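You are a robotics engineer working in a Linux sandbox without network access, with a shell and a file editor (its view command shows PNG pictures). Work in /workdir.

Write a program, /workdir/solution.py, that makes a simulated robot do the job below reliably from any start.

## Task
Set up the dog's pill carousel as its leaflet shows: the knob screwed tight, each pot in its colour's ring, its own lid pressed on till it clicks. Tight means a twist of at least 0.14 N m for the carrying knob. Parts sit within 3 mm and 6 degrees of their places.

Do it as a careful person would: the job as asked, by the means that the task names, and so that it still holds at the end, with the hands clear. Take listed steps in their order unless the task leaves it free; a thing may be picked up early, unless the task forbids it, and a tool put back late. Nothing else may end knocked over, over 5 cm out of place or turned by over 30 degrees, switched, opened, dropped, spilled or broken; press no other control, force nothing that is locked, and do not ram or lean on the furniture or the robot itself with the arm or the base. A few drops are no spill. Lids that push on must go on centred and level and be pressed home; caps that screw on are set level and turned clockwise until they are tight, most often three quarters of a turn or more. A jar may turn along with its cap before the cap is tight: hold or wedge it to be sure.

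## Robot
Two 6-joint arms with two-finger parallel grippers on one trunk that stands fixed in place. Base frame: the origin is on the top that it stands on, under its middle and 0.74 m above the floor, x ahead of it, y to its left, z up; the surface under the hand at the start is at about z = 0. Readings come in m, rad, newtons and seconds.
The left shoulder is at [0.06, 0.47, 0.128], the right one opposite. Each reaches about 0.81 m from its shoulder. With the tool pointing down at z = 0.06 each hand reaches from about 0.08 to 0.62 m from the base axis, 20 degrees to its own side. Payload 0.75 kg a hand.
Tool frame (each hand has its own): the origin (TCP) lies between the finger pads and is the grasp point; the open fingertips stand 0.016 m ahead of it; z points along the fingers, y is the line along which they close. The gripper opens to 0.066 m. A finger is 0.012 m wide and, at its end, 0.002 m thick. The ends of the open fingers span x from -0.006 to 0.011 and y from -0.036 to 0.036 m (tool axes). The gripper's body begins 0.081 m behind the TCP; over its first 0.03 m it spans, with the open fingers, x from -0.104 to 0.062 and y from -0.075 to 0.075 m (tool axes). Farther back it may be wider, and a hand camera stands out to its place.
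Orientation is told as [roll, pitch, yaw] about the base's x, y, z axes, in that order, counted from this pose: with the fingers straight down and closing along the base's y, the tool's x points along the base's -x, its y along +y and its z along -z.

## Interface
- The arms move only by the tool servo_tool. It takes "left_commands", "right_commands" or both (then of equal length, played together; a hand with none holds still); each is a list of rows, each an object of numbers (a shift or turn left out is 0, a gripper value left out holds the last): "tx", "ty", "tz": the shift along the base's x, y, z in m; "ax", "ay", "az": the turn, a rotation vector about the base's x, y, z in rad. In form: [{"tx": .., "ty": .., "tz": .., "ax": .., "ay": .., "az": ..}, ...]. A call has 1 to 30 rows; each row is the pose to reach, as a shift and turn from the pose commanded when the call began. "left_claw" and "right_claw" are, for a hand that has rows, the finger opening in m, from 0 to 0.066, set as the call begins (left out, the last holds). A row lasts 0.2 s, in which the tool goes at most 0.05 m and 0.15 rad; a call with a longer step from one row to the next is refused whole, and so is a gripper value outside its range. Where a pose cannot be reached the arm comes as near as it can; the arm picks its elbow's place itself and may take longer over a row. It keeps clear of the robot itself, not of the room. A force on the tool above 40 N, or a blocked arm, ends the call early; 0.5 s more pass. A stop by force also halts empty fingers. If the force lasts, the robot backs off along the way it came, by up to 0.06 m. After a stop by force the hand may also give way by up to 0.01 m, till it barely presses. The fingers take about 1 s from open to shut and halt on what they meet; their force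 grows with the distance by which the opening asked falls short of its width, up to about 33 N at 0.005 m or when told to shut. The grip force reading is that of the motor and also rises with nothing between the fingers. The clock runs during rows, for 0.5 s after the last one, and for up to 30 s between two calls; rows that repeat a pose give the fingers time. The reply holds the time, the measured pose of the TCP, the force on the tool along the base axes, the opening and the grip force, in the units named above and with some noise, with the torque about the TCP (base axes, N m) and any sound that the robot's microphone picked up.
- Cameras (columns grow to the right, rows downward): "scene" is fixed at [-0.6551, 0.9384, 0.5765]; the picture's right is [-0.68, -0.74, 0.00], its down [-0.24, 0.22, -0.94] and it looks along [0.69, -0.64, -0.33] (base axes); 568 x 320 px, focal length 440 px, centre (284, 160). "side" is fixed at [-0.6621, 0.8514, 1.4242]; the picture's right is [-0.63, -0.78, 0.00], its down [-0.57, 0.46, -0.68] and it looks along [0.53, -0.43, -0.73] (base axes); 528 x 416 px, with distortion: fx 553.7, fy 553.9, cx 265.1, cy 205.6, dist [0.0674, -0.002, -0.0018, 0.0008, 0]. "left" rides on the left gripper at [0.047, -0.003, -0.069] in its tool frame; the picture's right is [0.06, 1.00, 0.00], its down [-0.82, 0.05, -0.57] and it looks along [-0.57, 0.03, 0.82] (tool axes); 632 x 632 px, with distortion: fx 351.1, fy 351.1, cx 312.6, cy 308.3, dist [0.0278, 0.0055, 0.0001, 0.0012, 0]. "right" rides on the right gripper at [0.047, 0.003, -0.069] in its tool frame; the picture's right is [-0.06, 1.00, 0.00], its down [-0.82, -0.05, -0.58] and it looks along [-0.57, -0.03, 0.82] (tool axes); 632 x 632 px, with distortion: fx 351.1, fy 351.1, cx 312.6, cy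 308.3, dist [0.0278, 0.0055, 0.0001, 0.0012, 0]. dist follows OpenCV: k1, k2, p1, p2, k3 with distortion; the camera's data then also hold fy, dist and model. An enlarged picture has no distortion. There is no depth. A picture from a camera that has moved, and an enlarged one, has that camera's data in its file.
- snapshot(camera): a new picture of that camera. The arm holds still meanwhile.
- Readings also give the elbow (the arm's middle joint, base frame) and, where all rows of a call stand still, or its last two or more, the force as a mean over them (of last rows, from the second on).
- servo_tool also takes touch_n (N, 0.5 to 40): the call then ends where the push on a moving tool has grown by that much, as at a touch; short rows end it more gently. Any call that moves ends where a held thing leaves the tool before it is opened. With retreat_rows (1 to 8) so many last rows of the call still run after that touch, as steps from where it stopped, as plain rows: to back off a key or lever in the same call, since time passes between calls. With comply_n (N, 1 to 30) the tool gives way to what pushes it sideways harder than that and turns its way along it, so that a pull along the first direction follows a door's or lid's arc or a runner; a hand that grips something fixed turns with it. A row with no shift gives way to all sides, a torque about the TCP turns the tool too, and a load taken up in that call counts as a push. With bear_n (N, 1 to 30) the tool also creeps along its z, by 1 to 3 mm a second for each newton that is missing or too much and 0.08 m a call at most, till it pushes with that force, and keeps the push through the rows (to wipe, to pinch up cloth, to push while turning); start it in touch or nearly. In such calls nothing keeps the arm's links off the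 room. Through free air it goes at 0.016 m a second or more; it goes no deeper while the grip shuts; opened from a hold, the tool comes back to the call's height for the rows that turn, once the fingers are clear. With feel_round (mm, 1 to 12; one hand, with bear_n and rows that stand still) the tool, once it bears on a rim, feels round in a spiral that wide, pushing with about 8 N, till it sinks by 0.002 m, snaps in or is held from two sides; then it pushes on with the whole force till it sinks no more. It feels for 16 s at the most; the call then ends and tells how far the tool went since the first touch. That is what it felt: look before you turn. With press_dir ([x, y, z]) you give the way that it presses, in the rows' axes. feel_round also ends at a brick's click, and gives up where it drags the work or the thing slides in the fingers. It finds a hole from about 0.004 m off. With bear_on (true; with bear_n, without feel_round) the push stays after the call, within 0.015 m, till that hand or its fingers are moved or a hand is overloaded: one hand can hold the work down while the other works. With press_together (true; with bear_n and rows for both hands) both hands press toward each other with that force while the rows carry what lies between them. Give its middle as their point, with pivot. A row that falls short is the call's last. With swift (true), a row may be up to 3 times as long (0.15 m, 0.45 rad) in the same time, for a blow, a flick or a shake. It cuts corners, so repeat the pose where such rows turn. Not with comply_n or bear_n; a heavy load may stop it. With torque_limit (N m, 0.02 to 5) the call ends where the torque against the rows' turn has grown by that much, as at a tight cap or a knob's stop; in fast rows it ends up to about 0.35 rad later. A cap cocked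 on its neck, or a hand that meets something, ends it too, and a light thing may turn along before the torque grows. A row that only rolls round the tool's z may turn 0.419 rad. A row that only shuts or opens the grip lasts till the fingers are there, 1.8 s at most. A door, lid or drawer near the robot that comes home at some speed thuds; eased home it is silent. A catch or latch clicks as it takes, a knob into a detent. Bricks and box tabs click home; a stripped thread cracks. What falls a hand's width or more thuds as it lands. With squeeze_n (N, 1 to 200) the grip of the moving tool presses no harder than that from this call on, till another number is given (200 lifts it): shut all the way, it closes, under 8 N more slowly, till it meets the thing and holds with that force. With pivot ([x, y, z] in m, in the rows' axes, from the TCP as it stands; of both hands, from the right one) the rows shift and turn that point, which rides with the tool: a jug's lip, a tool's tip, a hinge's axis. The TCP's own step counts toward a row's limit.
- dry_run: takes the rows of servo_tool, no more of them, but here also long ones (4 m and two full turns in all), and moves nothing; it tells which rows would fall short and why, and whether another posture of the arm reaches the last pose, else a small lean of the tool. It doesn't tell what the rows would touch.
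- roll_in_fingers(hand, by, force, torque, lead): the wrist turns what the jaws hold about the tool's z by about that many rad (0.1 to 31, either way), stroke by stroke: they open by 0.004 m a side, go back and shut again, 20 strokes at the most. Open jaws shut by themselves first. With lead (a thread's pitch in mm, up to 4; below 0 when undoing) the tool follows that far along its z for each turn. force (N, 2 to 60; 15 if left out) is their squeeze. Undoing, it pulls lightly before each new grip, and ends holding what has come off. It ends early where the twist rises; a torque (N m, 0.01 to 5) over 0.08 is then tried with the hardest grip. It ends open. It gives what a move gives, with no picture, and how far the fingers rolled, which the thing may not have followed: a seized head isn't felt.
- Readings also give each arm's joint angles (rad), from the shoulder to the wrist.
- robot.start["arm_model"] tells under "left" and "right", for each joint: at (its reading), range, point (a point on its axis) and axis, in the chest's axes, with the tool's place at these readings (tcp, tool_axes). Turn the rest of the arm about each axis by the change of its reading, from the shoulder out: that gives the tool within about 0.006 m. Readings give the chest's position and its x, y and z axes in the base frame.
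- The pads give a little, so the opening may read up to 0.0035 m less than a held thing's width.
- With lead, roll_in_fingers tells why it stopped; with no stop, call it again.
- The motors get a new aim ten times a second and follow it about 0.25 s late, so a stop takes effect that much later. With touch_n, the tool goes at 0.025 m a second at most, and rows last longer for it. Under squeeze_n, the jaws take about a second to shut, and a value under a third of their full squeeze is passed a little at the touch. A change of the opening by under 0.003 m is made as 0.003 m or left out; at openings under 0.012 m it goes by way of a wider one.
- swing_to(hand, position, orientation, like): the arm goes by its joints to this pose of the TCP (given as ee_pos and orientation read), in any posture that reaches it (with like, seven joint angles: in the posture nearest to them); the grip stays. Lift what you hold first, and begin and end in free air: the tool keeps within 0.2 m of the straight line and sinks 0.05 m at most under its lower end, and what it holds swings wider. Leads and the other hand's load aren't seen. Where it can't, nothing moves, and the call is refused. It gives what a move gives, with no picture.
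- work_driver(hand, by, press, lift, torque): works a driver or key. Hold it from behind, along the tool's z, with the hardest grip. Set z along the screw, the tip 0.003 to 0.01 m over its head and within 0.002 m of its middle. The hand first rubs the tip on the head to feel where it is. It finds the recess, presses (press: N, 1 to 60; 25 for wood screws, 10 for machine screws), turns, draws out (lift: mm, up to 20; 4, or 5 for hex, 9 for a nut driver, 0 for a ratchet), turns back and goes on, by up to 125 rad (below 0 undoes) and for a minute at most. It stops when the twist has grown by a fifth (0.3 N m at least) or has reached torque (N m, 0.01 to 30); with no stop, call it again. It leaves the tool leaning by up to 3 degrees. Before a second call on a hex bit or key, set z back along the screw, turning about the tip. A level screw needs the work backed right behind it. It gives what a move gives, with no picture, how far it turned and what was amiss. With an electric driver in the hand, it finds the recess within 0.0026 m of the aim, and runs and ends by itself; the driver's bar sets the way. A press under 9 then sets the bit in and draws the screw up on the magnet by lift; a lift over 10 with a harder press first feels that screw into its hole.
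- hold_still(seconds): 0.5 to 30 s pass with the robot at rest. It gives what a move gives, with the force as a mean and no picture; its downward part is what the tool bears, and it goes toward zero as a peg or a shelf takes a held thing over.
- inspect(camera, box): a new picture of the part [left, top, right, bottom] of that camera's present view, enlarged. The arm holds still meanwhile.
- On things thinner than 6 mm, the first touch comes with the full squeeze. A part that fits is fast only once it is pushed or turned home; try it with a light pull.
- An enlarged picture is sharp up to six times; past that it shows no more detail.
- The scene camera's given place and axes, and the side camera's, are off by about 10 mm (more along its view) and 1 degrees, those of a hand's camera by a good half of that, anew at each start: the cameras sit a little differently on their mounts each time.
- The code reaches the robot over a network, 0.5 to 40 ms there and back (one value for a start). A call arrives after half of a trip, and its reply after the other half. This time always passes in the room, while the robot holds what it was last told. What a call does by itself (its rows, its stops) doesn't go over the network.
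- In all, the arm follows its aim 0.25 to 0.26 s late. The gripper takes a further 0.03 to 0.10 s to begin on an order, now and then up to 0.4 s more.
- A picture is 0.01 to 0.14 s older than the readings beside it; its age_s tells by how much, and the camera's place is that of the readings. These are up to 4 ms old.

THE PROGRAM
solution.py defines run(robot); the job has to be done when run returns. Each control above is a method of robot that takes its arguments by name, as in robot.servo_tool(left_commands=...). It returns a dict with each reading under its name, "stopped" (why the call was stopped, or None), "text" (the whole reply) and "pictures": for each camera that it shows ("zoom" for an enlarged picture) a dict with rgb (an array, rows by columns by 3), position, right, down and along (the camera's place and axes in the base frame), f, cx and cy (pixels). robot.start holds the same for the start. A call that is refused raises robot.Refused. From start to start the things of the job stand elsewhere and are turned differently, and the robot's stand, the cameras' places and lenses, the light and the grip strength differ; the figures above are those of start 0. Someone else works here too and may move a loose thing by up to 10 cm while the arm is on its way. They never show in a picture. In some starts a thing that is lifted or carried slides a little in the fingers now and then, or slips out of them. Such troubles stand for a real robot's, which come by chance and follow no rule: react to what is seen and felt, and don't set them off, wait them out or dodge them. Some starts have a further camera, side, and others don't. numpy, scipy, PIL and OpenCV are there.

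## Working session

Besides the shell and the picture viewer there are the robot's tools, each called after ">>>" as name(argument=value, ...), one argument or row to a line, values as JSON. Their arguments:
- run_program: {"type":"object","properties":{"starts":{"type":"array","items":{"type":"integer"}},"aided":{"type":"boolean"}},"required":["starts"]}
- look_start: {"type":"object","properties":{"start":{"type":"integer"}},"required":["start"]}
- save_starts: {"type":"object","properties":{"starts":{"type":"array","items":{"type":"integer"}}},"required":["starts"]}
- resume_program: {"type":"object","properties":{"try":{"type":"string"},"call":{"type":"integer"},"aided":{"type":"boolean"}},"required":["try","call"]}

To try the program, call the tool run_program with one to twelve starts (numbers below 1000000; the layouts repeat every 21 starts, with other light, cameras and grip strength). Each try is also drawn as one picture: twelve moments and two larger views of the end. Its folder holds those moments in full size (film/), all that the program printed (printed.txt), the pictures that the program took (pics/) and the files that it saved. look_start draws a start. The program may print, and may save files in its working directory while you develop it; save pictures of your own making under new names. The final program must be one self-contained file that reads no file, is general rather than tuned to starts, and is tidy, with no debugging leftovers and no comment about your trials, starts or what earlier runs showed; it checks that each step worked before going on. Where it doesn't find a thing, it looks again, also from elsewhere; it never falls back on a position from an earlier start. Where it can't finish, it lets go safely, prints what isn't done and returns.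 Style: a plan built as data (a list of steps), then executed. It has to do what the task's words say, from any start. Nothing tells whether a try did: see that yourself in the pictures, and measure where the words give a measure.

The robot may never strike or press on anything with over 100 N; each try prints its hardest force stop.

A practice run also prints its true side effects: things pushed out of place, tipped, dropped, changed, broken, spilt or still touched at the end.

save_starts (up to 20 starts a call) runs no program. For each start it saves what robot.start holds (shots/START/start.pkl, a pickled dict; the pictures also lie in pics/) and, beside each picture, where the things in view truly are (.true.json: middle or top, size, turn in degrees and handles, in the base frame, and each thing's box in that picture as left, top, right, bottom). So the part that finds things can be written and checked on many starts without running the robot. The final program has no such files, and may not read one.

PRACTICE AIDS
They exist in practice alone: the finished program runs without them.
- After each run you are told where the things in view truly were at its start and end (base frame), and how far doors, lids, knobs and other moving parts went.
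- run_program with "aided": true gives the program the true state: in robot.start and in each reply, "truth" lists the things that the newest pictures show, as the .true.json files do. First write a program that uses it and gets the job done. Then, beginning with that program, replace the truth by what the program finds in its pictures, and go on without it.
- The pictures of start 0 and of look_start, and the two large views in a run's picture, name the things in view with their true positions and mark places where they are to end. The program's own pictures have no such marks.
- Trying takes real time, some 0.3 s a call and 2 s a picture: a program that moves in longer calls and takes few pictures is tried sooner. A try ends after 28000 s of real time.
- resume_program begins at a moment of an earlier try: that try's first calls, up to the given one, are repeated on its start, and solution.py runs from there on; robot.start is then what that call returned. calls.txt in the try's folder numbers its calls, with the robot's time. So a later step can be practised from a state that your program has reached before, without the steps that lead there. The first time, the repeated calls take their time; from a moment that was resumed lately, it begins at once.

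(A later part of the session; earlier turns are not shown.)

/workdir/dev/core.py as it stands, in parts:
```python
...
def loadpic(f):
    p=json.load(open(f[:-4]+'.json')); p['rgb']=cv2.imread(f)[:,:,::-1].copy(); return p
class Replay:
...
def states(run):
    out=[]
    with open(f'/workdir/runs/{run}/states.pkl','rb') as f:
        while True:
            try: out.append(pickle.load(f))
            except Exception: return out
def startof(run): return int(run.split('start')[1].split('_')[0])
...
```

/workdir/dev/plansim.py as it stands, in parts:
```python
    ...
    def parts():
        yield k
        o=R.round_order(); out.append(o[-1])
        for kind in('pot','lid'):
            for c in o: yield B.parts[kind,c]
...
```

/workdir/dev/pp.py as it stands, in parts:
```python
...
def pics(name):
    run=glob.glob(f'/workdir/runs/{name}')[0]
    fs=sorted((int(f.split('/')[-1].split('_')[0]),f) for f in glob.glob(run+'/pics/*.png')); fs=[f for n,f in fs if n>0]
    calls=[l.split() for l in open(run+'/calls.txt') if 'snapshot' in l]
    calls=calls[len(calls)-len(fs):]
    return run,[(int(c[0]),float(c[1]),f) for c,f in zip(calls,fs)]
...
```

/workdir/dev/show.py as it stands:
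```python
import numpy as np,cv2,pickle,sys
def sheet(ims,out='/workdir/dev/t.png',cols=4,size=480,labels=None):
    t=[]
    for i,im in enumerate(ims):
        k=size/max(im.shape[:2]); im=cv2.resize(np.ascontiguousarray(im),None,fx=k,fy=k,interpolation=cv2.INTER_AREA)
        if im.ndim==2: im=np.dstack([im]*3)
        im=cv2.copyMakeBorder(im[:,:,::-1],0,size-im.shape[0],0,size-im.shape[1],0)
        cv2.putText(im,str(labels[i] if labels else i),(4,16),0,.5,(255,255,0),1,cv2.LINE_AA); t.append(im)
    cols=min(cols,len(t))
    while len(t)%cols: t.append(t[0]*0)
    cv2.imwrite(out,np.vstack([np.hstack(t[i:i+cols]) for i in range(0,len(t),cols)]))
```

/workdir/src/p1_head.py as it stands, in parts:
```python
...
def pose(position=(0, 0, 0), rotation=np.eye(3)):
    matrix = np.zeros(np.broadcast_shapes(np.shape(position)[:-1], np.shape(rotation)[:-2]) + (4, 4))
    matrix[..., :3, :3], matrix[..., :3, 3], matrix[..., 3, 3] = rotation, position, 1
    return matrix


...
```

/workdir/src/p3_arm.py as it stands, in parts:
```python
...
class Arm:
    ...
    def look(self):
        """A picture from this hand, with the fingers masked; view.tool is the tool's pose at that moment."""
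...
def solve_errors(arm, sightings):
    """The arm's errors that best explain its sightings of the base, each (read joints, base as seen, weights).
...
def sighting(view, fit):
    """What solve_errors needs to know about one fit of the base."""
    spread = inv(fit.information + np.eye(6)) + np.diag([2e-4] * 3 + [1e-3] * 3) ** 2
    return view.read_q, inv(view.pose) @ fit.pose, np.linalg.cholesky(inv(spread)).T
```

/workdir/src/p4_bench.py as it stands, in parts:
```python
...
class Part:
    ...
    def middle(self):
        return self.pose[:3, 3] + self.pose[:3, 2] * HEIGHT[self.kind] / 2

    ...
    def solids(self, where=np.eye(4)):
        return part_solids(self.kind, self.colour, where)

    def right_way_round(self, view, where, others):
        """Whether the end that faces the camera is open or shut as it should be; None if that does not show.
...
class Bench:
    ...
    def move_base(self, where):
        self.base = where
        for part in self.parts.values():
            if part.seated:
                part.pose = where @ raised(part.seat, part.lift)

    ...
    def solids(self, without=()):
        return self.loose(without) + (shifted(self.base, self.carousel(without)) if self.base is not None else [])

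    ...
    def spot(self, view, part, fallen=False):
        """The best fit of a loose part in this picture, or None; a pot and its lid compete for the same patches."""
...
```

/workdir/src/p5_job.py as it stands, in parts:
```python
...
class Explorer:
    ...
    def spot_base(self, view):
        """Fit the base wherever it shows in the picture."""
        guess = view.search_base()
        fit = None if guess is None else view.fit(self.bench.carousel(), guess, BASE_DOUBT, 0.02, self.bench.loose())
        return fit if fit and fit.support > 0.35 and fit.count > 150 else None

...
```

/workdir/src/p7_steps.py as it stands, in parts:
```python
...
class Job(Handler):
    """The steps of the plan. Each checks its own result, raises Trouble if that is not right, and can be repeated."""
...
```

>>> run_program(
  starts=[126,127,128,129,130,131,132,133,134,135,136,137],
)

```text
start 126: the program ran to its end; ended at 1301 s after 757 calls; force stops 0; side effects: none; picture: runs/037_start126/film.png
truly, at the start (base frame, m): pill carousel base middle [0.252, -0.151, 0.016], turned -93.0 degrees; day pot middle [0.236, 0.285, 0.017], turned 14.0 degrees; day pot middle [0.263, 0.2, 0.017], turned -167.0 degrees; day pot middle [0.032, 0.223, 0.017], turned 60.0 degrees; day pot middle [0.407, -0.103, 0.017], turned -164.0 degrees; day pot middle [0.259, 0.044, 0.017], turned 150.0 degrees; day pot middle [0.438, -0.019, 0.017], turned -23.0 degrees; day pot middle [0.164, 0.183, 0.017], turned 11.0 degrees; day lid middle [0.181, -0.355, 0.006], turned 73.0 degrees; day lid middle [0.427, -0.189, 0.006], turned 170.0 degrees; day lid middle [0.06, -0.212, 0.006], turned -166.0 degrees; day lid middle [0.373, -0.481, 0.006], turned 68.0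 degrees; day lid middle [0.34, -0.397, 0.006], turned 53.0 degrees; day lid middle [0.204, -0.512, 0.006], turned -53.0 degrees; day lid middle [0.251, -0.378, 0.006], turned -178.0 degrees; carrying knob middle [0.54, -0.395, 0.017], turned -124.0 degrees
truly, at the end (base frame, m): pill carousel base middle [0.251, -0.153, 0.016], turned -93.0 degrees; day pot middle [0.312, -0.155, 0.037], turned 61.0 degrees; day pot middle [0.286, -0.202, 0.037], turned -172.0 degrees; day pot middle [0.234, -0.211, 0.037], turned 58.0 degrees; day pot middle [0.194, -0.176, 0.037], turned -166.0 degrees; day pot middle [0.197, -0.124, 0.037], turned 57.0 degrees; day pot middle [0.24, -0.093, 0.037], turned -135.0 degrees; day pot middle [0.291, -0.107, 0.037], turned 157.0 degrees; day lid middle [0.312, -0.155, 0.051], turned -169.0 degrees; day lid middle [0.286, -0.202, 0.051], turned -143.0 degrees; day lid middle [0.234, -0.211, 0.051], turned 151.0 degrees; day lid middle [0.194, -0.176, 0.051], turned 66.0 degrees; day lid middle [0.197, -0.124, 0.051], turned 40.0 degrees; day lid middle [0.24, -0.093, 0.051], turned -136.0 degrees; day lid middle [0.291, -0.107, 0.051], turned 0.0 degrees; carrying knob middle [0.251, -0.153, 0.06], turned -43.0 degrees
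The pill carousel is set up.

start 127: the program ran to its end; ended at 1286 s after 746 calls; force stops 0; side effects: none; picture: runs/037_start127/film.png
truly, at the start (base frame, m): pill carousel base middle [0.235, -0.142, 0.016], turned 104.0 degrees; day pot middle [0.392, 0.124, 0.017], turned 34.0 degrees; day pot middle [0.476, -0.13, 0.017], turned -72.0 degrees; day pot middle [0.18, 0.1, 0.017], turned 56.0 degrees; day pot middle [0.257, 0.054, 0.017], turned -180.0 degrees; day pot middle [0.415, -0.263, 0.017], turned 26.0 degrees; day pot middle [0.323, 0.243, 0.017], turned 128.0 degrees; day pot middle [0.308, 0.115, 0.017], turned 123.0 degrees; day lid middle [0.041, -0.32, 0.006], turned 164.0 degrees; day lid middle [0.525, -0.493, 0.006], turned 19.0 degrees; day lid middle [0.432, -0.504, 0.006], turned -145.0 degrees; day lid middle [0.27, -0.428, 0.006], turned -90.0 degrees; day lid middle [0.488, -0.401, 0.006], turned -132.0 degrees; day lid middle [0.336, -0.345, 0.006], turned -52.0 degrees; day lid middle [0.323, -0.596, 0.006], turned 176.0 degrees; carrying knob middle [0.214, -0.328, 0.017], turned -52.0 degrees
truly, at the end (base frame, m): pill carousel base middle [0.235, -0.142, 0.016], turned 104.0 degrees; day pot middle [0.175, -0.156, 0.037], turned -72.0 degrees; day pot middle [0.186, -0.104, 0.037], turned 90.0 degrees; day pot middle [0.234, -0.081, 0.037], turned 30.0 degrees; day pot middle [0.282, -0.103, 0.037], turned -150.0 degrees; day pot middle [0.295, -0.155, 0.037], turned 161.0 degrees; day pot middle [0.262, -0.197, 0.037], turned 109.0 degrees; day pot middle [0.209, -0.198, 0.037], turned 66.0 degrees; day lid middle [0.175, -0.156, 0.051], turned 57.0 degrees; day lid middle [0.186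, -0.104, 0.051], turned -44.0 degrees; day lid middle [0.234, -0.081, 0.051], turned 89.0 degrees; day lid middle [0.282, -0.103, 0.051], turned 93.0 degrees; day lid middle [0.295, -0.155, 0.051], turned 1.0 degrees; day lid middle [0.262, -0.197, 0.051], turned 20.0 degrees; day lid middle [0.209, -0.198, 0.051], turned -121.0 degrees; carrying knob middle [0.235, -0.142, 0.06], turned -176.0 degrees
The pill carousel is set up.

start 128: the program ran to its end; ended at 1247 s after 733 calls; force stops 0; side effects: none; picture: runs/037_start128/film.png
truly, at the start (base frame, m): pill carousel base middle [0.318, -0.156, 0.016], turned 89.0 degrees; day pot middle [0.401, 0.061, 0.017], turned -178.0 degrees; day pot middle [0.243, 0.018, 0.017], turned 36.0 degrees; day pot middle [0.397, 0.125, 0.017], turned 102.0 degrees; day pot middle [0.332, 0.013, 0.017], turned -122.0 degrees; day pot middle [0.374, -0.326, 0.017], turned -153.0 degrees; day pot middle [0.166, 0.108, 0.017], turned 87.0 degrees; day pot middle [0.074, -0.109, 0.017], turned -78.0 degrees; day lid middle [0.273, -0.422, 0.006], turned 23.0 degrees; day lid middle [0.444, -0.497, 0.006], turned 46.0 degrees; day lid middle [0.493, -0.125, 0.006], turned -162.0 degrees; day lid middle [0.439, -0.394, 0.006], turned -99.0 degrees; day lid middle [0.319, -0.548, 0.006], turned -25.0 degrees; day lid middle [0.051, -0.221, 0.006], turned 114.0 degrees; day lid middle [0.354, -0.393, 0.006], turned -5.0 degrees; carrying knob middle [0.203, -0.437, 0.017], turned -95.0 degrees
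truly, at the end (base frame, m): pill carousel base middle [0.318, -0.158, 0.016], turned 88.0 degrees; day pot middle [0.257, -0.156, 0.037], turned 70.0 degrees; day pot middle [0.282, -0.109, 0.037], turned -66.0 degrees; day pot middle [0.334, -0.099, 0.037], turned -68.0 degrees; day pot middle [0.374, -0.133, 0.037], turned 56.0 degrees; day pot middle [0.372, -0.186, 0.037], turned -34.0 degrees; day pot middle [0.33, -0.218, 0.037], turned 98.0 degrees; day pot middle [0.279, -0.204, 0.037], turned -129.0 degrees; day lid middle [0.257, -0.156, 0.051], turned -8.0 degrees; day lid middle [0.282, -0.109, 0.051], turned -25.0 degrees; day lid middle [0.334, -0.099, 0.051], turned -4.0 degrees; day lid middle [0.374, -0.133, 0.051], turned 69.0 degrees; day lid middle [0.372, -0.186, 0.051], turned 123.0 degrees; day lid middle [0.33, -0.218, 0.051], turned 103.0 degrees; day lid middle [0.279, -0.204, 0.051], turned 14.0 degrees; carrying knob middle [0.318, -0.158, 0.06], turned -50.0 degrees
The pill carousel is set up.

start 129: the program ran to its end; ended at 1298 s after 754 calls; force stops 0; side effects: none; picture: runs/037_start129/film.png
truly, at the start (base frame, m): pill carousel base middle [0.328, -0.071, 0.016], turned -88.0 degrees; day pot middle [0.125, 0.041, 0.017], turned 62.0 degrees; day pot middle [0.495, 0.204, 0.017], turned 25.0 degrees; day pot middle [0.354, 0.329, 0.017], turned -11.0 degrees; day pot middle [0.398, 0.212, 0.017], turned -47.0 degrees; day pot middle [0.224, 0.247, 0.017], turned 96.0 degrees; day pot middle [0.34, 0.124, 0.017], turned -87.0 degrees; day pot middle [0.423, 0.099, 0.017], turned -19.0 degrees; day lid middle [0.278, -0.304, 0.006], turned -177.0 degrees; day lid middle [0.488, -0.096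, 0.006], turned 76.0 degrees; day lid middle [0.484, -0.32, 0.006], turned 155.0 degrees; day lid middle [0.464, -0.428, 0.006], turned 33.0 degrees; day lid middle [0.082, -0.286, 0.006], turned 142.0 degrees; day lid middle [0.136, -0.141, 0.006], turned -112.0 degrees; day lid middle [0.405, -0.283, 0.006], turned -51.0 degrees; carrying knob middle [0.216, -0.526, 0.017], turned 129.0 degrees
truly, at the end (base frame, m): pill carousel base middle [0.328, -0.072, 0.016], turned -89.0 degrees; day pot middle [0.389, -0.071, 0.037], turned 145.0 degrees; day pot middle [0.367, -0.119, 0.037], turned 5.0 degrees; day pot middle [0.315, -0.132, 0.037], turned -80.0 degrees; day pot middle [0.273, -0.099, 0.037], turned -115.0 degrees; day pot middle [0.272, -0.047, 0.037], turned 126.0 degrees; day pot middle [0.313, -0.013, 0.037], turned -126.0 degrees; day pot middle [0.364, -0.023, 0.037], turned -65.0 degrees; day lid middle [0.389, -0.071, 0.051], turned -57.0 degrees; day lid middle [0.367, -0.119, 0.051], turned 136.0 degrees; day lid middle [0.315, -0.132, 0.051], turned -134.0 degrees; day lid middle [0.273, -0.099, 0.051], turned 24.0 degrees; day lid middle [0.272, -0.047, 0.051], turned 19.0 degrees; day lid middle [0.313, -0.013, 0.051], turned 69.0 degrees; day lid middle [0.364, -0.023, 0.051], turned 131.0 degrees; carrying knob middle [0.328, -0.072, 0.06], turned 164.0 degrees
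The pill carousel is set up.

start 130: the program ran to its end; ended at 1462 s after 827 calls; force stops 0; side effects: none; picture: runs/037_start130/film.png
truly, at the start (base frame, m): pill carousel base middle [0.338, -0.072, 0.016], turned 93.0 degrees; day pot middle [0.521, -0.022, 0.017], turned 12.0 degrees; day pot middle [0.515, 0.271, 0.017], turned -101.0 degrees; day pot middle [0.596, 0.155, 0.017], turned 89.0 degrees; day pot middle [0.181, 0.169, 0.017], turned -141.0 degrees; day pot middle [0.157, 0.279, 0.017], turned -1.0 degrees; day pot middle [0.098, 0.002, 0.017], turned -143.0 degrees; day pot middle [0.302, 0.15, 0.017], turned -176.0 degrees; day lid middle [0.524, -0.133, 0.006], turned 51.0 degrees; day lid middle [0.046, -0.132, 0.006], turned 37.0 degrees; day lid middle [0.434, -0.296, 0.006], turned 141.0 degrees; day lid middle [0.424, -0.402, 0.006], turned 111.0 degrees; day lid middle [0.19, -0.275, 0.006], turned 0.0 degrees; day lid middle [0.278, -0.424, 0.006], turned 18.0 degrees; day lid middle [0.126, -0.083, 0.006], turned -109.0 degrees; carrying knob middle [0.311, -0.283, 0.017], turned 56.0 degrees
truly, at the end (base frame, m): pill carousel base middle [0.338, -0.072, 0.016], turned 94.0 degrees; day pot middle [0.277, -0.076, 0.037], turned -14.0 degrees; day pot middle [0.298, -0.027, 0.037], turned -146.0 degrees; day pot middle [0.348, -0.012, 0.037], turned -94.0 degrees; day pot middle [0.391, -0.042, 0.037], turned -71.0 degrees; day pot middle [0.395, -0.095, 0.037], turned 74.0 degrees; day pot middle [0.356, -0.131, 0.037], turned -77.0 degrees; day pot middle [0.303, -0.122, 0.037], turned 87.0 degrees; day lid middle [0.277, -0.076, 0.051], turned -176.0 degrees; day lid middle [0.298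, -0.027, 0.051], turned -109.0 degrees; day lid middle [0.348, -0.012, 0.051], turned -26.0 degrees; day lid middle [0.391, -0.042, 0.051], turned -76.0 degrees; day lid middle [0.395, -0.095, 0.051], turned 73.0 degrees; day lid middle [0.356, -0.131, 0.051], turned 91.0 degrees; day lid middle [0.303, -0.122, 0.051], turned -156.0 degrees; carrying knob middle [0.338, -0.072, 0.06], turned -48.0 degrees
seat the purple pot: the purple pot has moved
seat the purple pot: the purple pot has moved
seat the yellow pot: the yellow pot sits askew
The pill carousel is set up.

start 131: the program ran to its end; ended at 1488 s after 806 calls; force stops 0; side effects: none; picture: runs/037_start131/film.png
truly, at the start (base frame, m): pill carousel base middle [0.334, 0.019, 0.016], turned -90.0 degrees; day pot middle [0.228, 0.303, 0.017], turned -141.0 degrees; day pot middle [0.425, 0.373, 0.017], turned -45.0 degrees; day pot middle [0.428, 0.181, 0.017], turned -51.0 degrees; day pot middle [0.248, 0.206, 0.017], turned -59.0 degrees; day pot middle [0.122, 0.058, 0.017], turned 173.0 degrees; day pot middle [0.488, 0.053, 0.017], turned -137.0 degrees; day pot middle [0.474, 0.264, 0.017], turned 177.0 degrees; day lid middle [0.046, -0.163, 0.006], turned 8.0 degrees; day lid middle [0.54, -0.11, 0.006], turned -22.0 degrees; day lid middle [0.242, -0.156, 0.006], turned 61.0 degrees; day lid middle [0.354, -0.351, 0.006], turned -9.0 degrees; day lid middle [0.354, -0.208, 0.006], turned -27.0 degrees; day lid middle [0.453, -0.152, 0.006], turned -69.0 degrees; day lid middle [0.17, -0.275, 0.006], turned 115.0 degrees; carrying knob middle [0.512, -0.362, 0.017], turned -168.0 degrees
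truly, at the end (base frame, m): pill carousel base middle [0.299, 0.076, 0.016], turned -98.0 degrees; day pot middle [0.359, 0.067, 0.037], turned 109.0 degrees; day pot middle [0.329, 0.023, 0.037], turned 77.0 degrees; day pot middle [0.276, 0.018, 0.037], turned 40.0 degrees; day pot middle [0.24, 0.057, 0.037], turned 1.0 degrees; day pot middle [0.248, 0.11, 0.037], turned -168.0 degrees; day pot middle [0.294, 0.137, 0.037], turned -157.0 degrees; day pot middle [0.343, 0.118, 0.037], turned 78.0 degrees; day lid middle [0.359, 0.067, 0.051], turned -122.0 degrees; day lid middle [0.329, 0.023, 0.051], turned 78.0 degrees; day lid middle [0.276, 0.018, 0.051], turned 42.0 degrees; day lid middle [0.24, 0.057, 0.051], turned -39.0 degrees; day lid middle [0.248, 0.11, 0.051], turned 42.0 degrees; day lid middle [0.294, 0.137, 0.051], turned -9.0 degrees; day lid middle [0.343, 0.118, 0.051], turned 55.0 degrees; carrying knob middle [0.299, 0.076, 0.06], turned -40.0 degrees
The pill carousel is set up.

start 132: the program ran to its end; ended at 1383 s after 797 calls; force stops 0; side effects: none; picture: runs/037_start132/film.png
truly, at the start (base frame, m): pill carousel base middle [0.323, -0.066, 0.016], turned -91.0 degrees; day pot middle [0.422, 0.224, 0.017], turned -135.0 degrees; day pot middle [0.404, 0.3, 0.017], turned 79.0 degrees; day pot middle [0.194, 0.296, 0.017], turned -53.0 degrees; day pot middle [0.205, 0.231, 0.017], turned 4.0 degrees; day pot middle [0.071, 0.134, 0.017], turned 62.0 degrees; day pot middle [0.377, 0.157, 0.017], turned 151.0 degrees; day pot middle [0.223, 0.176, 0.017], turned 178.0 degrees; day lid middle [0.436, -0.313, 0.006], turned 17.0 degrees; day lid middle [0.423, -0.384, 0.006], turned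 -116.0 degrees; day lid middle [0.442, -0.526, 0.006], turned 169.0 degrees; day lid middle [0.494, -0.208, 0.006], turned 143.0 degrees; day lid middle [0.485, -0.072, 0.006], turned 117.0 degrees; day lid middle [0.056, -0.194, 0.006], turned 14.0 degrees; day lid middle [0.266, -0.244, 0.006], turned -22.0 degrees; carrying knob middle [0.142, -0.171, 0.017], turned -75.0 degrees
truly, at the end (base frame, m): pill carousel base middle [0.323, -0.066, 0.016], turned -91.0 degrees; day pot middle [0.384, -0.067, 0.037], turned -99.0 degrees; day pot middle [0.361, -0.114, 0.037], turned 58.0 degrees; day pot middle [0.309, -0.126, 0.037], turned -105.0 degrees; day pot middle [0.268, -0.091, 0.037], turned -46.0 degrees; day pot middle [0.268, -0.039, 0.037], turned 121.0 degrees; day pot middle [0.311, -0.006, 0.037], turned 100.0 degrees; day pot middle [0.362, -0.02, 0.037], turned 97.0 degrees; day lid middle [0.384, -0.067, 0.051], turned 141.0 degrees; day lid middle [0.361, -0.114, 0.051], turned -28.0 degrees; day lid middle [0.309, -0.126, 0.051], turned -133.0 degrees; day lid middle [0.268, -0.091, 0.051], turned 81.0 degrees; day lid middle [0.268, -0.039, 0.051], turned 57.0 degrees; day lid middle [0.311, -0.006, 0.051], turned -178.0 degrees; day lid middle [0.362, -0.02, 0.051], turned 137.0 degrees; carrying knob middle [0.323, -0.066, 0.06], turned -51.0 degrees
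seat the orange pot: the orange pot has moved
seat the orange pot: the orange pot has moved
The pill carousel is set up.

start 133: the program ran to its end; ended at 1242 s after 720 calls; force stops 0; side effects: none; picture: runs/037_start133/film.png
truly, at the start (base frame, m): pill carousel base middle [0.253, -0.05, 0.016], turned -99.0 degrees; day pot middle [0.305, 0.16, 0.017], turned -10.0 degrees; day pot middle [0.427, 0.161, 0.017], turned -85.0 degrees; day pot middle [0.436, 0.002, 0.017], turned -126.0 degrees; day pot middle [0.289, 0.222, 0.017], turned -21.0 degrees; day pot middle [0.213, 0.126, 0.017], turned 130.0 degrees; day pot middle [0.189, 0.201, 0.017], turned -111.0 degrees; day pot middle [0.448, 0.074, 0.017], turned -23.0 degrees; day lid middle [0.318, -0.34, 0.006], turned -173.0 degrees; day lid middle [0.319, -0.426, 0.006], turned 44.0 degrees; day lid middle [0.091, -0.293, 0.006], turned 72.0 degrees; day lid middle [0.06, -0.165, 0.006], turned -101.0 degrees; day lid middle [0.279, -0.215, 0.006], turned 67.0 degrees; day lid middle [0.444, -0.155, 0.006], turned 113.0 degrees; day lid middle [0.233, -0.341, 0.006], turned 78.0 degrees; carrying knob middle [0.427, -0.331, 0.017], turned 151.0 degrees
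truly, at the end (base frame, m): pill carousel base middle [0.253, -0.05, 0.016], turned -100.0 degrees; day pot middle [0.313, -0.06, 0.037], turned 132.0 degrees; day pot middle [0.282, -0.104, 0.037], turned 155.0 degrees; day pot middle [0.229, -0.107, 0.037], turned -115.0 degrees; day pot middle [0.194, -0.068, 0.037], turned 30.0 degrees; day pot middle [0.203, -0.015, 0.037], turned 141.0 degrees; day pot middle [0.249, 0.011, 0.037], turned -130.0 degrees; day pot middle [0.298, -0.01, 0.037], turned -52.0 degrees; day lid middle [0.313, -0.06, 0.051], turned -53.0 degrees; day lid middle [0.282, -0.104, 0.051], turned 124.0 degrees; day lid middle [0.229, -0.107, 0.051], turned -7.0 degrees; day lid middle [0.194, -0.068, 0.051], turned 160.0 degrees; day lid middle [0.203, -0.015, 0.051], turned 6.0 degrees; day lid middle [0.249, 0.011, 0.051], turned -38.0 degrees; day lid middle [0.298, -0.01, 0.051], turned -122.0 degrees; carrying knob middle [0.253, -0.05, 0.06], turned 40.0 degrees
The pill carousel is set up.

start 134: the program ran to its end; ended at 1283 s after 732 calls; force stops 0; side effects: none; picture: runs/037_start134/film.png
truly, at the start (base frame, m): pill carousel base middle [0.225, -0.07, 0.016], turned -90.0 degrees; day pot middle [0.246, 0.268, 0.017], turned 138.0 degrees; day pot middle [0.146, 0.201, 0.017], turned 9.0 degrees; day pot middle [0.37, 0.183, 0.017], turned 137.0 degrees; day pot middle [0.1, 0.096, 0.017], turned -103.0 degrees; day pot middle [0.199, 0.107, 0.017], turned -123.0 degrees; day pot middle [0.333, 0.092, 0.017], turned 142.0 degrees; day pot middle [0.03, 0.203, 0.017], turned 75.0 degrees; day lid middle [0.291, -0.224, 0.006], turned 136.0 degrees; day lid middle [0.399, -0.351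, 0.006], turned 27.0 degrees; day lid middle [-0.023, -0.228, 0.006], turned -38.0 degrees; day lid middle [0.167, -0.271, 0.006], turned -174.0 degrees; day lid middle [0.268, -0.36, 0.006], turned 5.0 degrees; day lid middle [0.344, -0.451, 0.006], turned -96.0 degrees; day lid middle [-0.011, -0.31, 0.006], turned 134.0 degrees; carrying knob middle [0.232, -0.437, 0.017], turned 7.0 degrees
truly, at the end (base frame, m): pill carousel base middle [0.225, -0.07, 0.016], turned -90.0 degrees; day pot middle [0.286, -0.07, 0.037], turned 172.0 degrees; day pot middle [0.263, -0.118, 0.037], turned 59.0 degrees; day pot middle [0.212, -0.13, 0.037], turned 47.0 degrees; day pot middle [0.17, -0.097, 0.037], turned -144.0 degrees; day pot middle [0.17, -0.044, 0.037], turned -82.0 degrees; day pot middle [0.212, -0.011, 0.037], turned 103.0 degrees; day pot middle [0.263, -0.023, 0.037], turned 37.0 degrees; day lid middle [0.286, -0.07, 0.051], turned -123.0 degrees; day lid middle [0.263, -0.118, 0.051], turned 127.0 degrees; day lid middle [0.212, -0.13, 0.051], turned -98.0 degrees; day lid middle [0.17, -0.097, 0.051], turned 127.0 degrees; day lid middle [0.17, -0.044, 0.051], turned -24.0 degrees; day lid middle [0.212, -0.011, 0.051], turned 174.0 degrees; day lid middle [0.263, -0.023, 0.051], turned -175.0 degrees; carrying knob middle [0.225, -0.07, 0.06], turned -170.0 degrees
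The pill carousel is set up.

start 135: the program ran to its end; ended at 1376 s after 787 calls; force stops 0; side effects: none; picture: runs/037_start135/film.png
truly, at the start (base frame, m): pill carousel base middle [0.363, 0.016, 0.016], turned -5.0 degrees; day pot middle [0.118, 0.216, 0.017], turned -159.0 degrees; day pot middle [0.227, -0.164, 0.017], turned -158.0 degrees; day pot middle [0.116, 0.29, 0.017], turned 122.0 degrees; day pot middle [0.489, 0.203, 0.017], turned -126.0 degrees; day pot middle [0.26, 0.188, 0.017], turned 81.0 degrees; day pot middle [0.329, 0.173, 0.017], turned -111.0 degrees; day pot middle [0.249, 0.421, 0.017], turned -166.0 degrees; day lid middle [0.4, -0.2, 0.006], turned 180.0 degrees; day lid middle [0.385, -0.358, 0.006], turned -106.0 degrees; day lid middle [0.298, -0.151, 0.006], turned -20.0 degrees; day lid middle [0.172, -0.265, 0.006], turned -60.0 degrees; day lid middle [0.24, -0.228, 0.006], turned -6.0 degrees; day lid middle [0.152, -0.072, 0.006], turned -51.0 degrees; day lid middle [0.321, -0.243, 0.006], turned 86.0 degrees; carrying knob middle [0.452, -0.295, 0.017], turned -80.0 degrees
truly, at the end (base frame, m): pill carousel base middle [0.361, 0.019, 0.016], turned -7.0 degrees; day pot middle [0.368, 0.08, 0.037], turned 176.0 degrees; day pot middle [0.412, 0.051, 0.037], turned 159.0 degrees; day pot middle [0.419, -0.002, 0.037], turned -13.0 degrees; day pot middle [0.381, -0.039, 0.037], turned -1.0 degrees; day pot middle [0.328, -0.033, 0.037], turned -135.0 degrees; day pot middle [0.3, 0.012, 0.037], turned -57.0 degrees; day pot middle [0.318, 0.061, 0.037], turned 148.0 degrees; day lid middle [0.368, 0.08, 0.051], turned -175.0 degrees; day lid middle [0.412, 0.051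, 0.051], turned -132.0 degrees; day lid middle [0.419, -0.002, 0.051], turned 34.0 degrees; day lid middle [0.381, -0.039, 0.051], turned -36.0 degrees; day lid middle [0.328, -0.033, 0.051], turned 29.0 degrees; day lid middle [0.3, 0.012, 0.051], turned -96.0 degrees; day lid middle [0.318, 0.061, 0.051], turned 141.0 degrees; carrying knob middle [0.361, 0.019, 0.06], turned -16.0 degrees
The pill carousel is set up.

start 136: the program ran to its end; ended at 1210 s after 702 calls; force stops 0; side effects: none; picture: runs/037_start136/film.png
truly, at the start (base frame, m): pill carousel base middle [0.221, -0.055, 0.016], turned -104.0 degrees; day pot middle [0.09, 0.261, 0.017], turned 124.0 degrees; day pot middle [0.41, -0.025, 0.017], turned 94.0 degrees; day pot middle [0.437, 0.22, 0.017], turned -78.0 degrees; day pot middle [0.018, 0.126, 0.017], turned -9.0 degrees; day pot middle [0.407, -0.112, 0.017], turned 178.0 degrees; day pot middle [0.182, 0.17, 0.017], turned 103.0 degrees; day pot middle [0.253, 0.251, 0.017], turned -176.0 degrees; day lid middle [0.028, -0.318, 0.006], turned -161.0 degrees; day lid middle [0.312, -0.495, 0.006], turned 180.0 degrees; day lid middle [0.242, -0.273, 0.006], turned 93.0 degrees; day lid middle [0.02, -0.16, 0.006], turned 96.0 degrees; day lid middle [0.363, -0.256, 0.006], turned 145.0 degrees; day lid middle [0.14, -0.252, 0.006], turned -54.0 degrees; day lid middle [0.17, -0.349, 0.006], turned -167.0 degrees; carrying knob middle [0.443, -0.348, 0.017], turned -137.0 degrees
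truly, at the end (base frame, m): pill carousel base middle [0.221, -0.055, 0.016], turned -104.0 degrees; day pot middle [0.28, -0.071, 0.037], turned 149.0 degrees; day pot middle [0.246, -0.111, 0.037], turned 30.0 degrees; day pot middle [0.193, -0.11, 0.037], turned 169.0 degrees; day pot middle [0.161, -0.068, 0.037], turned 56.0 degrees; day pot middle [0.174, -0.016, 0.037], turned 13.0 degrees; day pot middle [0.222, 0.006, 0.037], turned 85.0 degrees; day pot middle [0.269, -0.018, 0.037], turned 78.0 degrees; day lid middle [0.28, -0.071, 0.051], turned -108.0 degrees; day lid middle [0.246, -0.111, 0.051], turned -85.0 degrees; day lid middle [0.193, -0.11, 0.051], turned 79.0 degrees; day lid middle [0.161, -0.068, 0.051], turned 12.0 degrees; day lid middle [0.174, -0.016, 0.051], turned 82.0 degrees; day lid middle [0.222, 0.006, 0.051], turned 171.0 degrees; day lid middle [0.269, -0.018, 0.051], turned -1.0 degrees; carrying knob middle [0.221, -0.055, 0.06], turned 65.0 degrees
The pill carousel is set up.

start 137: the program ran to its end; ended at 1396 s after 765 calls; force stops 0; side effects: none; picture: runs/037_start137/film.png
truly, at the start (base frame, m): pill carousel base middle [0.221, -0.077, 0.016], turned 50.0 degrees; day pot middle [0.119, 0.178, 0.017], turned -135.0 degrees; day pot middle [0.499, -0.016, 0.017], turned -128.0 degrees; day pot middle [0.208, 0.263, 0.017], turned 25.0 degrees; day pot middle [0.536, 0.156, 0.017], turned 84.0 degrees; day pot middle [0.283, 0.215, 0.017], turned 132.0 degrees; day pot middle [0.365, 0.193, 0.017], turned 57.0 degrees; day pot middle [0.429, 0.126, 0.017], turned -111.0 degrees; day lid middle [0.406, -0.384, 0.006], turned -134.0 degrees; day lid middle [0.484, -0.157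, 0.006], turned -36.0 degrees; day lid middle [0.341, -0.482, 0.006], turned -83.0 degrees; day lid middle [0.366, -0.295, 0.006], turned 179.0 degrees; day lid middle [0.05, -0.299, 0.006], turned -103.0 degrees; day lid middle [0.43, -0.293, 0.006], turned 1.0 degrees; day lid middle [0.183, -0.283, 0.006], turned -41.0 degrees; carrying knob middle [0.452, -0.535, 0.017], turned -50.0 degrees
truly, at the end (base frame, m): pill carousel base middle [0.221, -0.078, 0.016], turned 49.0 degrees; day pot middle [0.174, -0.038, 0.037], turned -113.0 degrees; day pot middle [0.223, -0.017, 0.037], turned 113.0 degrees; day pot middle [0.27, -0.042, 0.037], turned -77.0 degrees; day pot middle [0.279, -0.094, 0.037], turned -8.0 degrees; day pot middle [0.245, -0.133, 0.037], turned 121.0 degrees; day pot middle [0.306, 0.19, 0.018], turned 40.0 degrees; day pot middle [0.16, -0.089, 0.037], turned -65.0 degrees; day lid middle [0.174, -0.038, 0.051], turned 156.0 degrees; day lid middle [0.223, -0.017, 0.051], turned 127.0 degrees; day lid middle [0.27, -0.042, 0.051], turned 111.0 degrees; day lid middle [0.279, -0.094, 0.051], turned -73.0 degrees; day lid middle [0.245, -0.133, 0.051], turned -144.0 degrees; day lid middle [0.43, -0.293, 0.006], turned 1.0 degrees; day lid middle [0.16, -0.089, 0.051], turned -72.0 degrees; carrying knob middle [0.221, -0.078, 0.06], turned -49.0 degrees
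seat the purple pot: the left arm was stopped: stopped in row 5 (left hand): the held thing left the tool; the commanded pose is now the measured one
seat the purple pot: the purple pot is not where it was
seat the purple pot: the purple pot is not where it was
seat the purple pot: the purple pot is not where it was
seat the purple pot: the purple pot is not where it was
seat the purple pot: the purple pot is not where it was
seat the purple pot: the purple pot is not where it was
seat the purple pot: the purple pot is not where it was
seat the purple pot: the purple pot is not where it was
Not done: seat the purple pot; press the purple lid on; check the purple pot and lid
```

```bash
cd /workdir/runs/037_start137; ls | head; ls pics | wc -l; grep -n "left the tool" calls.txt | cut -c1-200; head -3 calls.txt | cut -c1-250; cat ../../dev/pp.py; cat ../../dev/hooks.py
```

```text
calls.txt
film
film.png
pics
printed.txt
solution.py
410
1 0.9 s swing_to
2 1.6 s swing_to
3 3.5 s servo_tool
"""pp.py RUN t0 t1 [film files]: sheet of the program's pictures between two robot times"""
import sys,glob,cv2
from show import sheet
def pics(name):
    run=glob.glob(f'/workdir/runs/{name}')[0]
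    fs=sorted((int(f.split('/')[-1].split('_')[0]),f) for f in glob.glob(run+'/pics/*.png')); fs=[f for n,f in fs if n>0]
    calls=[l.split() for l in open(run+'/calls.txt') if 'snapshot' in l]
    calls=calls[len(calls)-len(fs):]
    return run,[(int(c[0]),float(c[1]),f) for c,f in zip(calls,fs)]
if __name__=='__main__':
    run,P=pics(sys.argv[1]); lo,hi=float(sys.argv[2]),float(sys.argv[3])
    P=[p for p in P if lo<=p[1]<=hi]
    extra=[f'{run}/film/{x}' for x in sys.argv[4:]]
    ims=[cv2.imread(f)[:,:,::-1] for f in [p[2] for p in P]+extra]
    sheet(ims,cols=3 if len(ims)<7 else 4,size=520 if len(ims)<7 else 400,labels=[f'{p[0]} {p[1]}s {p[2].split("/")[-1]}' for p in P]+sys.argv[4:])
import pickle as _pickle
_out, _jobs, _calls = [], [], [0]
def log(*a):
    if not _out: _out.append(open('out.txt','w')); np.set_printoptions(linewidth=200,suppress=True)
    if isinstance(a[0],str) and a[0]=='  pic': print(f'  #{a[1]}',end='',file=_out[0])
    else: print(*a,file=_out[0],flush=True)
def _state(job):
    B=job.bench; key={id(p):k for k,p in B.parts.items()}
    arms=[dict({k:getattr(a,k) for k in 'mount shoulder lengths errors calibrated opening in_hand span command bias band way adrift'.split()},load=key.get(id(a.load)),reply={k:v for k,v in a.reply.items() if k not in('pictures','text','truth','arm_model')}) for a in job.arms]
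    return dict(arms=arms,base=B.base,backdrop=B.backdrop,bare=B.bare,parts={k:dict(vars(p)) for k,p in B.parts.items()},shaken=job.shaken)
def _restore(job,s):
    B=job.bench; B.base,B.backdrop,B.bare,job.shaken=s['base'],s['backdrop'],s['bare'],s['shaken']
    for k,d in s['parts'].items(): vars(B.parts[k]).update(d)
    for a,d in zip(job.arms,s['arms']): vars(a).update(d); a.load=B.parts.get(d['load'])
def _dump(job,tag):
    if job is not None: _jobs[:]=[job]
    if _jobs and _calls[0]>=0:
        with open('states.pkl','ab') as f: _pickle.dump((_calls[0],tag,_state(_jobs[0])),f)
    return _calls[0]
class _Counted:
    def __init__(s,robot): s._r=robot; s.start=robot.start; s.Refused=robot.Refused
    def __getattr__(s,k):
        def call(**kw):
            _calls[0]+=1
            return getattr(s._r,k)(**kw)
        return call
_run=run
def run(robot): _run(_Counted(robot))
```

View /workdir/runs/037_start137/film.png

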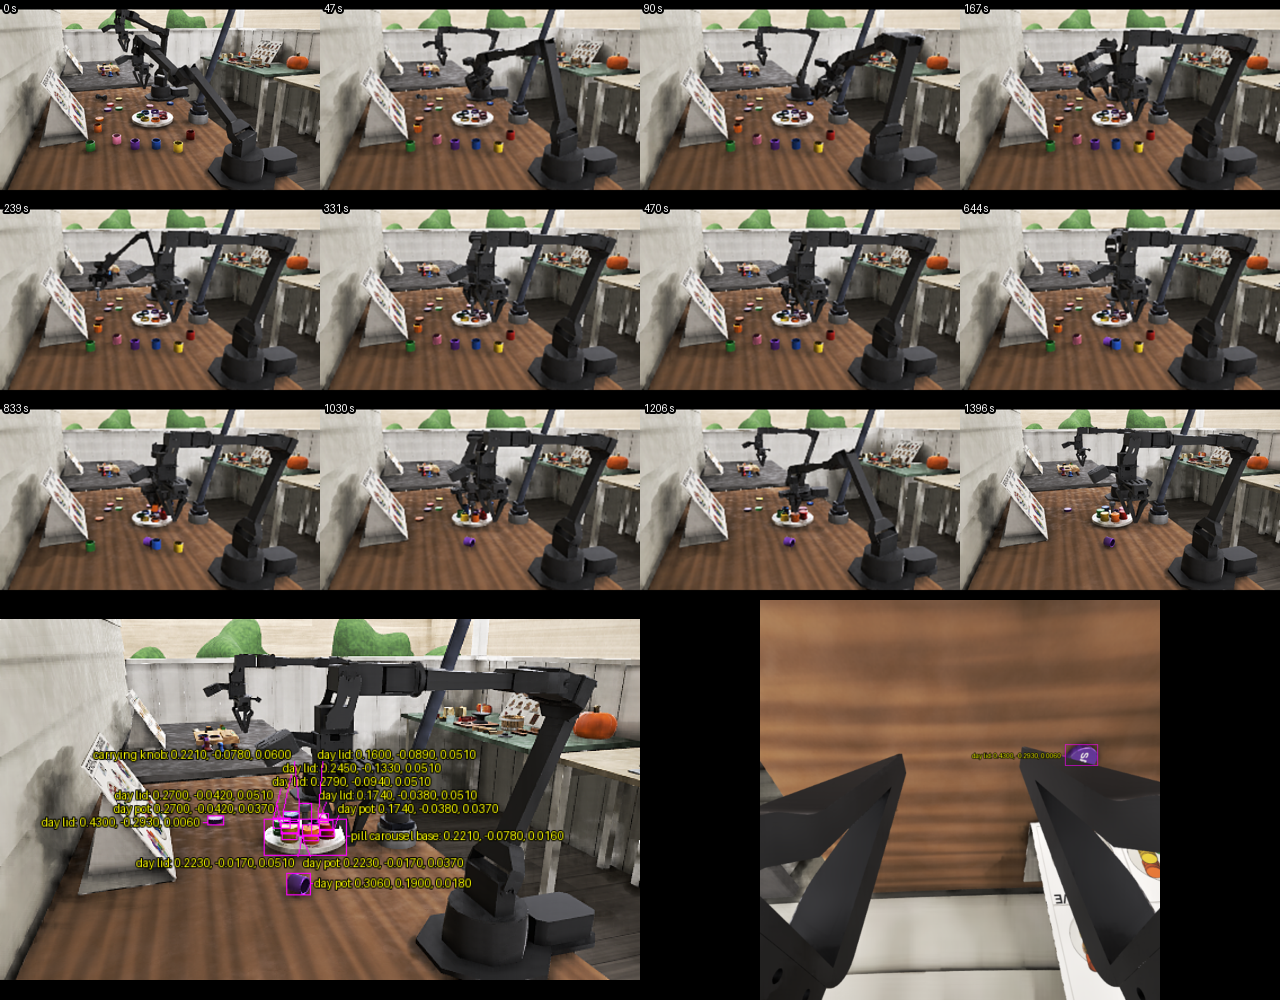

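```bash
cd /workdir/dev; python - <<'E'
import pp
run,P=pp.pics('037_start137')
print([(c,t,f.split('_')[-1][:1]) for c,t,f in P if 470<t<830])
E
python pp.py 037_start137 535 625
```

```text
[(209, 494.8, 'r'), (212, 504.0, 'l'), (215, 507.2, 'l'), (218, 510.9, 'l'), (220, 512.3, 'l'), (229, 528.0, 'r'), (232, 534.9, 'l'), (234, 539.3, 'l'), (236, 543.3, 'l'), (239, 554.1, 'l'), (241, 556.7, 'l'), (243, 558.8, 'l'), (245, 561.6, 'l'), (251, 572.2, 'r'), (254, 579.2, 'l'), (256, 582.8, 'l'), (262, 593.4, 'r'), (265, 600.3, 'l'), (267, 603.7, 'l'), (273, 614.9, 'r'), (276, 621.8, 'l'), (279, 630.7, 'l'), (285, 643.6, 'r'), (288, 650.5, 'l'), (290, 653.9, 'l'), (296, 664.5, 'r'), (299, 671.4, 'l'), (301, 674.7, 'l'), (307, 685.8, 'r'), (310, 692.6, 'l'), (312, 696.2, 'l'), (318, 706.4, 'r'), (321, 713.5, 'l'), (323, 720.5, 'l'), (330, 736.4, 'r'), (333, 744.1, 'l'), (336, 747.1, 'l'), (339, 751.1, 'l'), (341, 752.5, 'l'), (343, 756.7, 'l'), (349, 766.5, 'l'), (358, 777.6, 'l'), (361, 783.9, 'l'), (364, 786.9, 'l'), (367, 790.4, 'l'), (369, 791.8, 'l'), (371, 794.2, 'l'), (373, 796.0, 'l'), (383, 809.0, 'l'), (386, 819.0, 'r'), (389, 822.1, 'r'), (392, 826.0, 'r'), (394, 827.5, 'r')]
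```

View /workdir/dev/t.png

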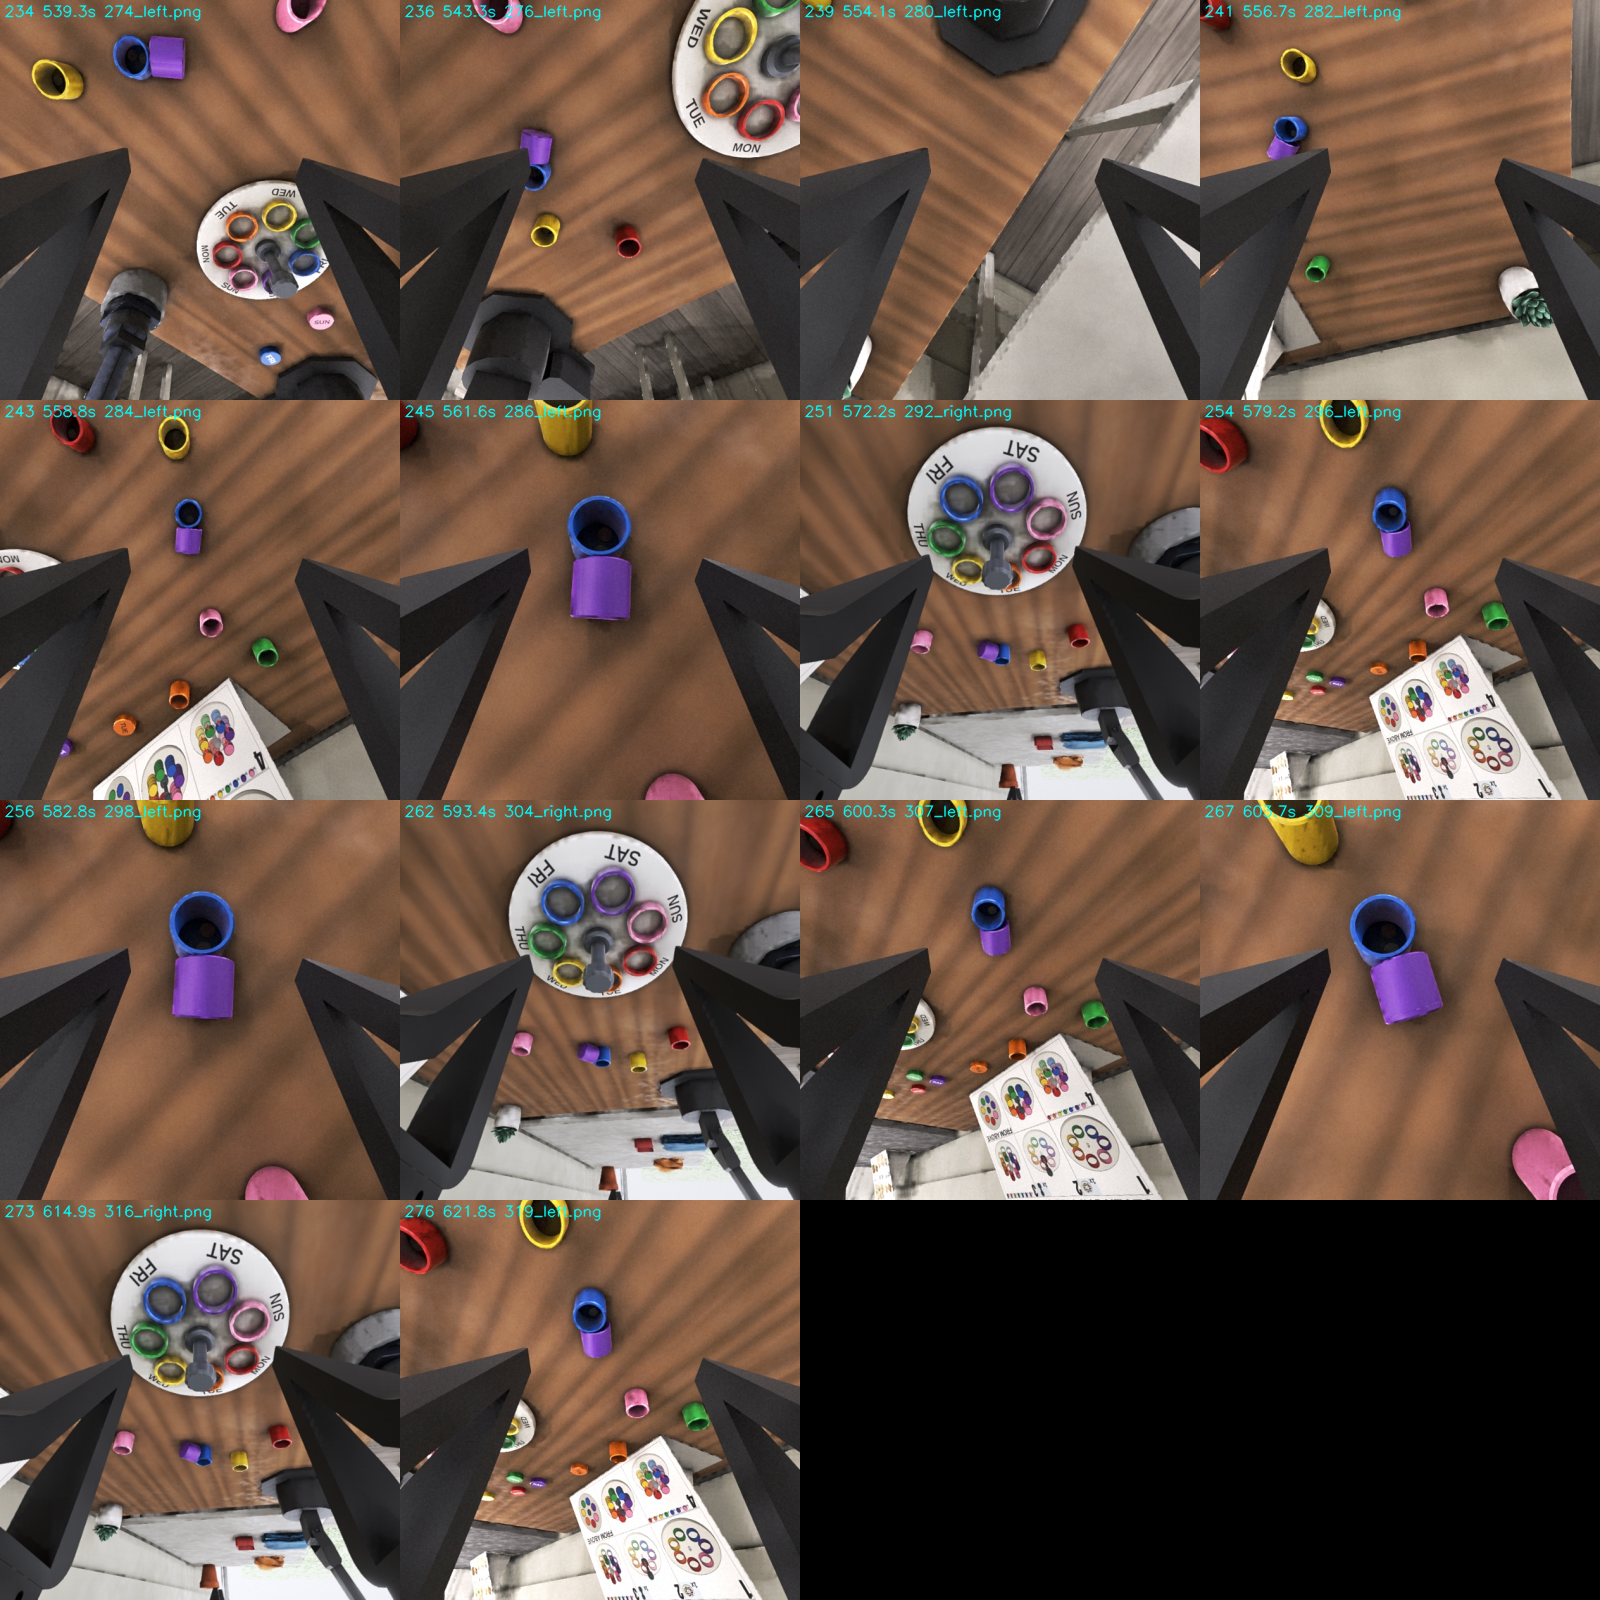

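```bash
cd /workdir/dev; cat > rebuild.py <<'E'
"""rebuild a rough job state for a run of the final build (no states.pkl): calibrate from its first pictures"""
from core import *
import pp, core
core.log=lambda *a:None
def rebuild(run,side='left'):
    n=startof(run); R=Job(Replay(n%21)); arm=R.arms[side=='right']
    P=pp.pics(run)[1]; sightings=[]
    for c,t,f in [p for p in P if side in p[2]][:12]:
        arm.robot.pic=loadpic(f); v=arm.look(); fit=R.spot_base(v)
        if fit:
            sightings.append(sighting(v,fit)); s=solve_errors(arm,sightings); arm.errors=s.errors; R.bench.move_base(s.base)
    arm.calibrated=True
    def view(call):
        arm.robot.pic=loadpic(next(f for c,t,f in P if c==call)); return arm.look()
    return R,arm,view,P
E
cat > c137.py <<'E'
from rebuild import *
R,arm,view,P=rebuild('037_start137')
B=R.bench; print(B.base[:3,3].round(3))
v=view(209+3)
for c in (234,243):
    v=view(c)
    for k,p in B.parts.items():
        if p.kind=='pot' and p.colour!='purple':
            f=B.spot(v,p)
            if f: p.pose=f.pose
B.parts['knob','grey'].seated=True; B.move_base(B.base)
p=B.parts['pot','purple']
for c in (232,234,236,241,243,245,254,256,265,267,276,279,288,290,321,323):
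    v=view(c); f=B.spot(v,p,fallen=True)
    if f:
        p.pose=f.pose; print(c,p.middle.round(3),f.pose[:3,2].round(2),round(f.support,2),f.count,p.right_way_round(v,f.pose,B.solids([p]))); p.pose=None
    else: print(c,None)
E
OMP_NUM_THREADS=1 python c137.py
```

```text
[ 0.22  -0.076  0.   ]
232 None
234 None
236 None
241 None
243 [0.305 0.194 0.017] [ 0.  0. -1.] 0.54 39 True
245 None
254 [0.305 0.193 0.017] [-0. -0. -1.] 0.75 44 True
256 None
265 [0.306 0.193 0.017] [-0. -0. -1.] 0.6 43 True
267 None
276 [0.305 0.193 0.017] [-0.  0. -1.] 0.77 44 True
279 None
288 [0.306 0.193 0.017] [-0. -0. -1.] 0.7 43 True
290 None
321 [0.305 0.193 0.017] [-0. -0. -1.] 0.67 43 True
323 None
```

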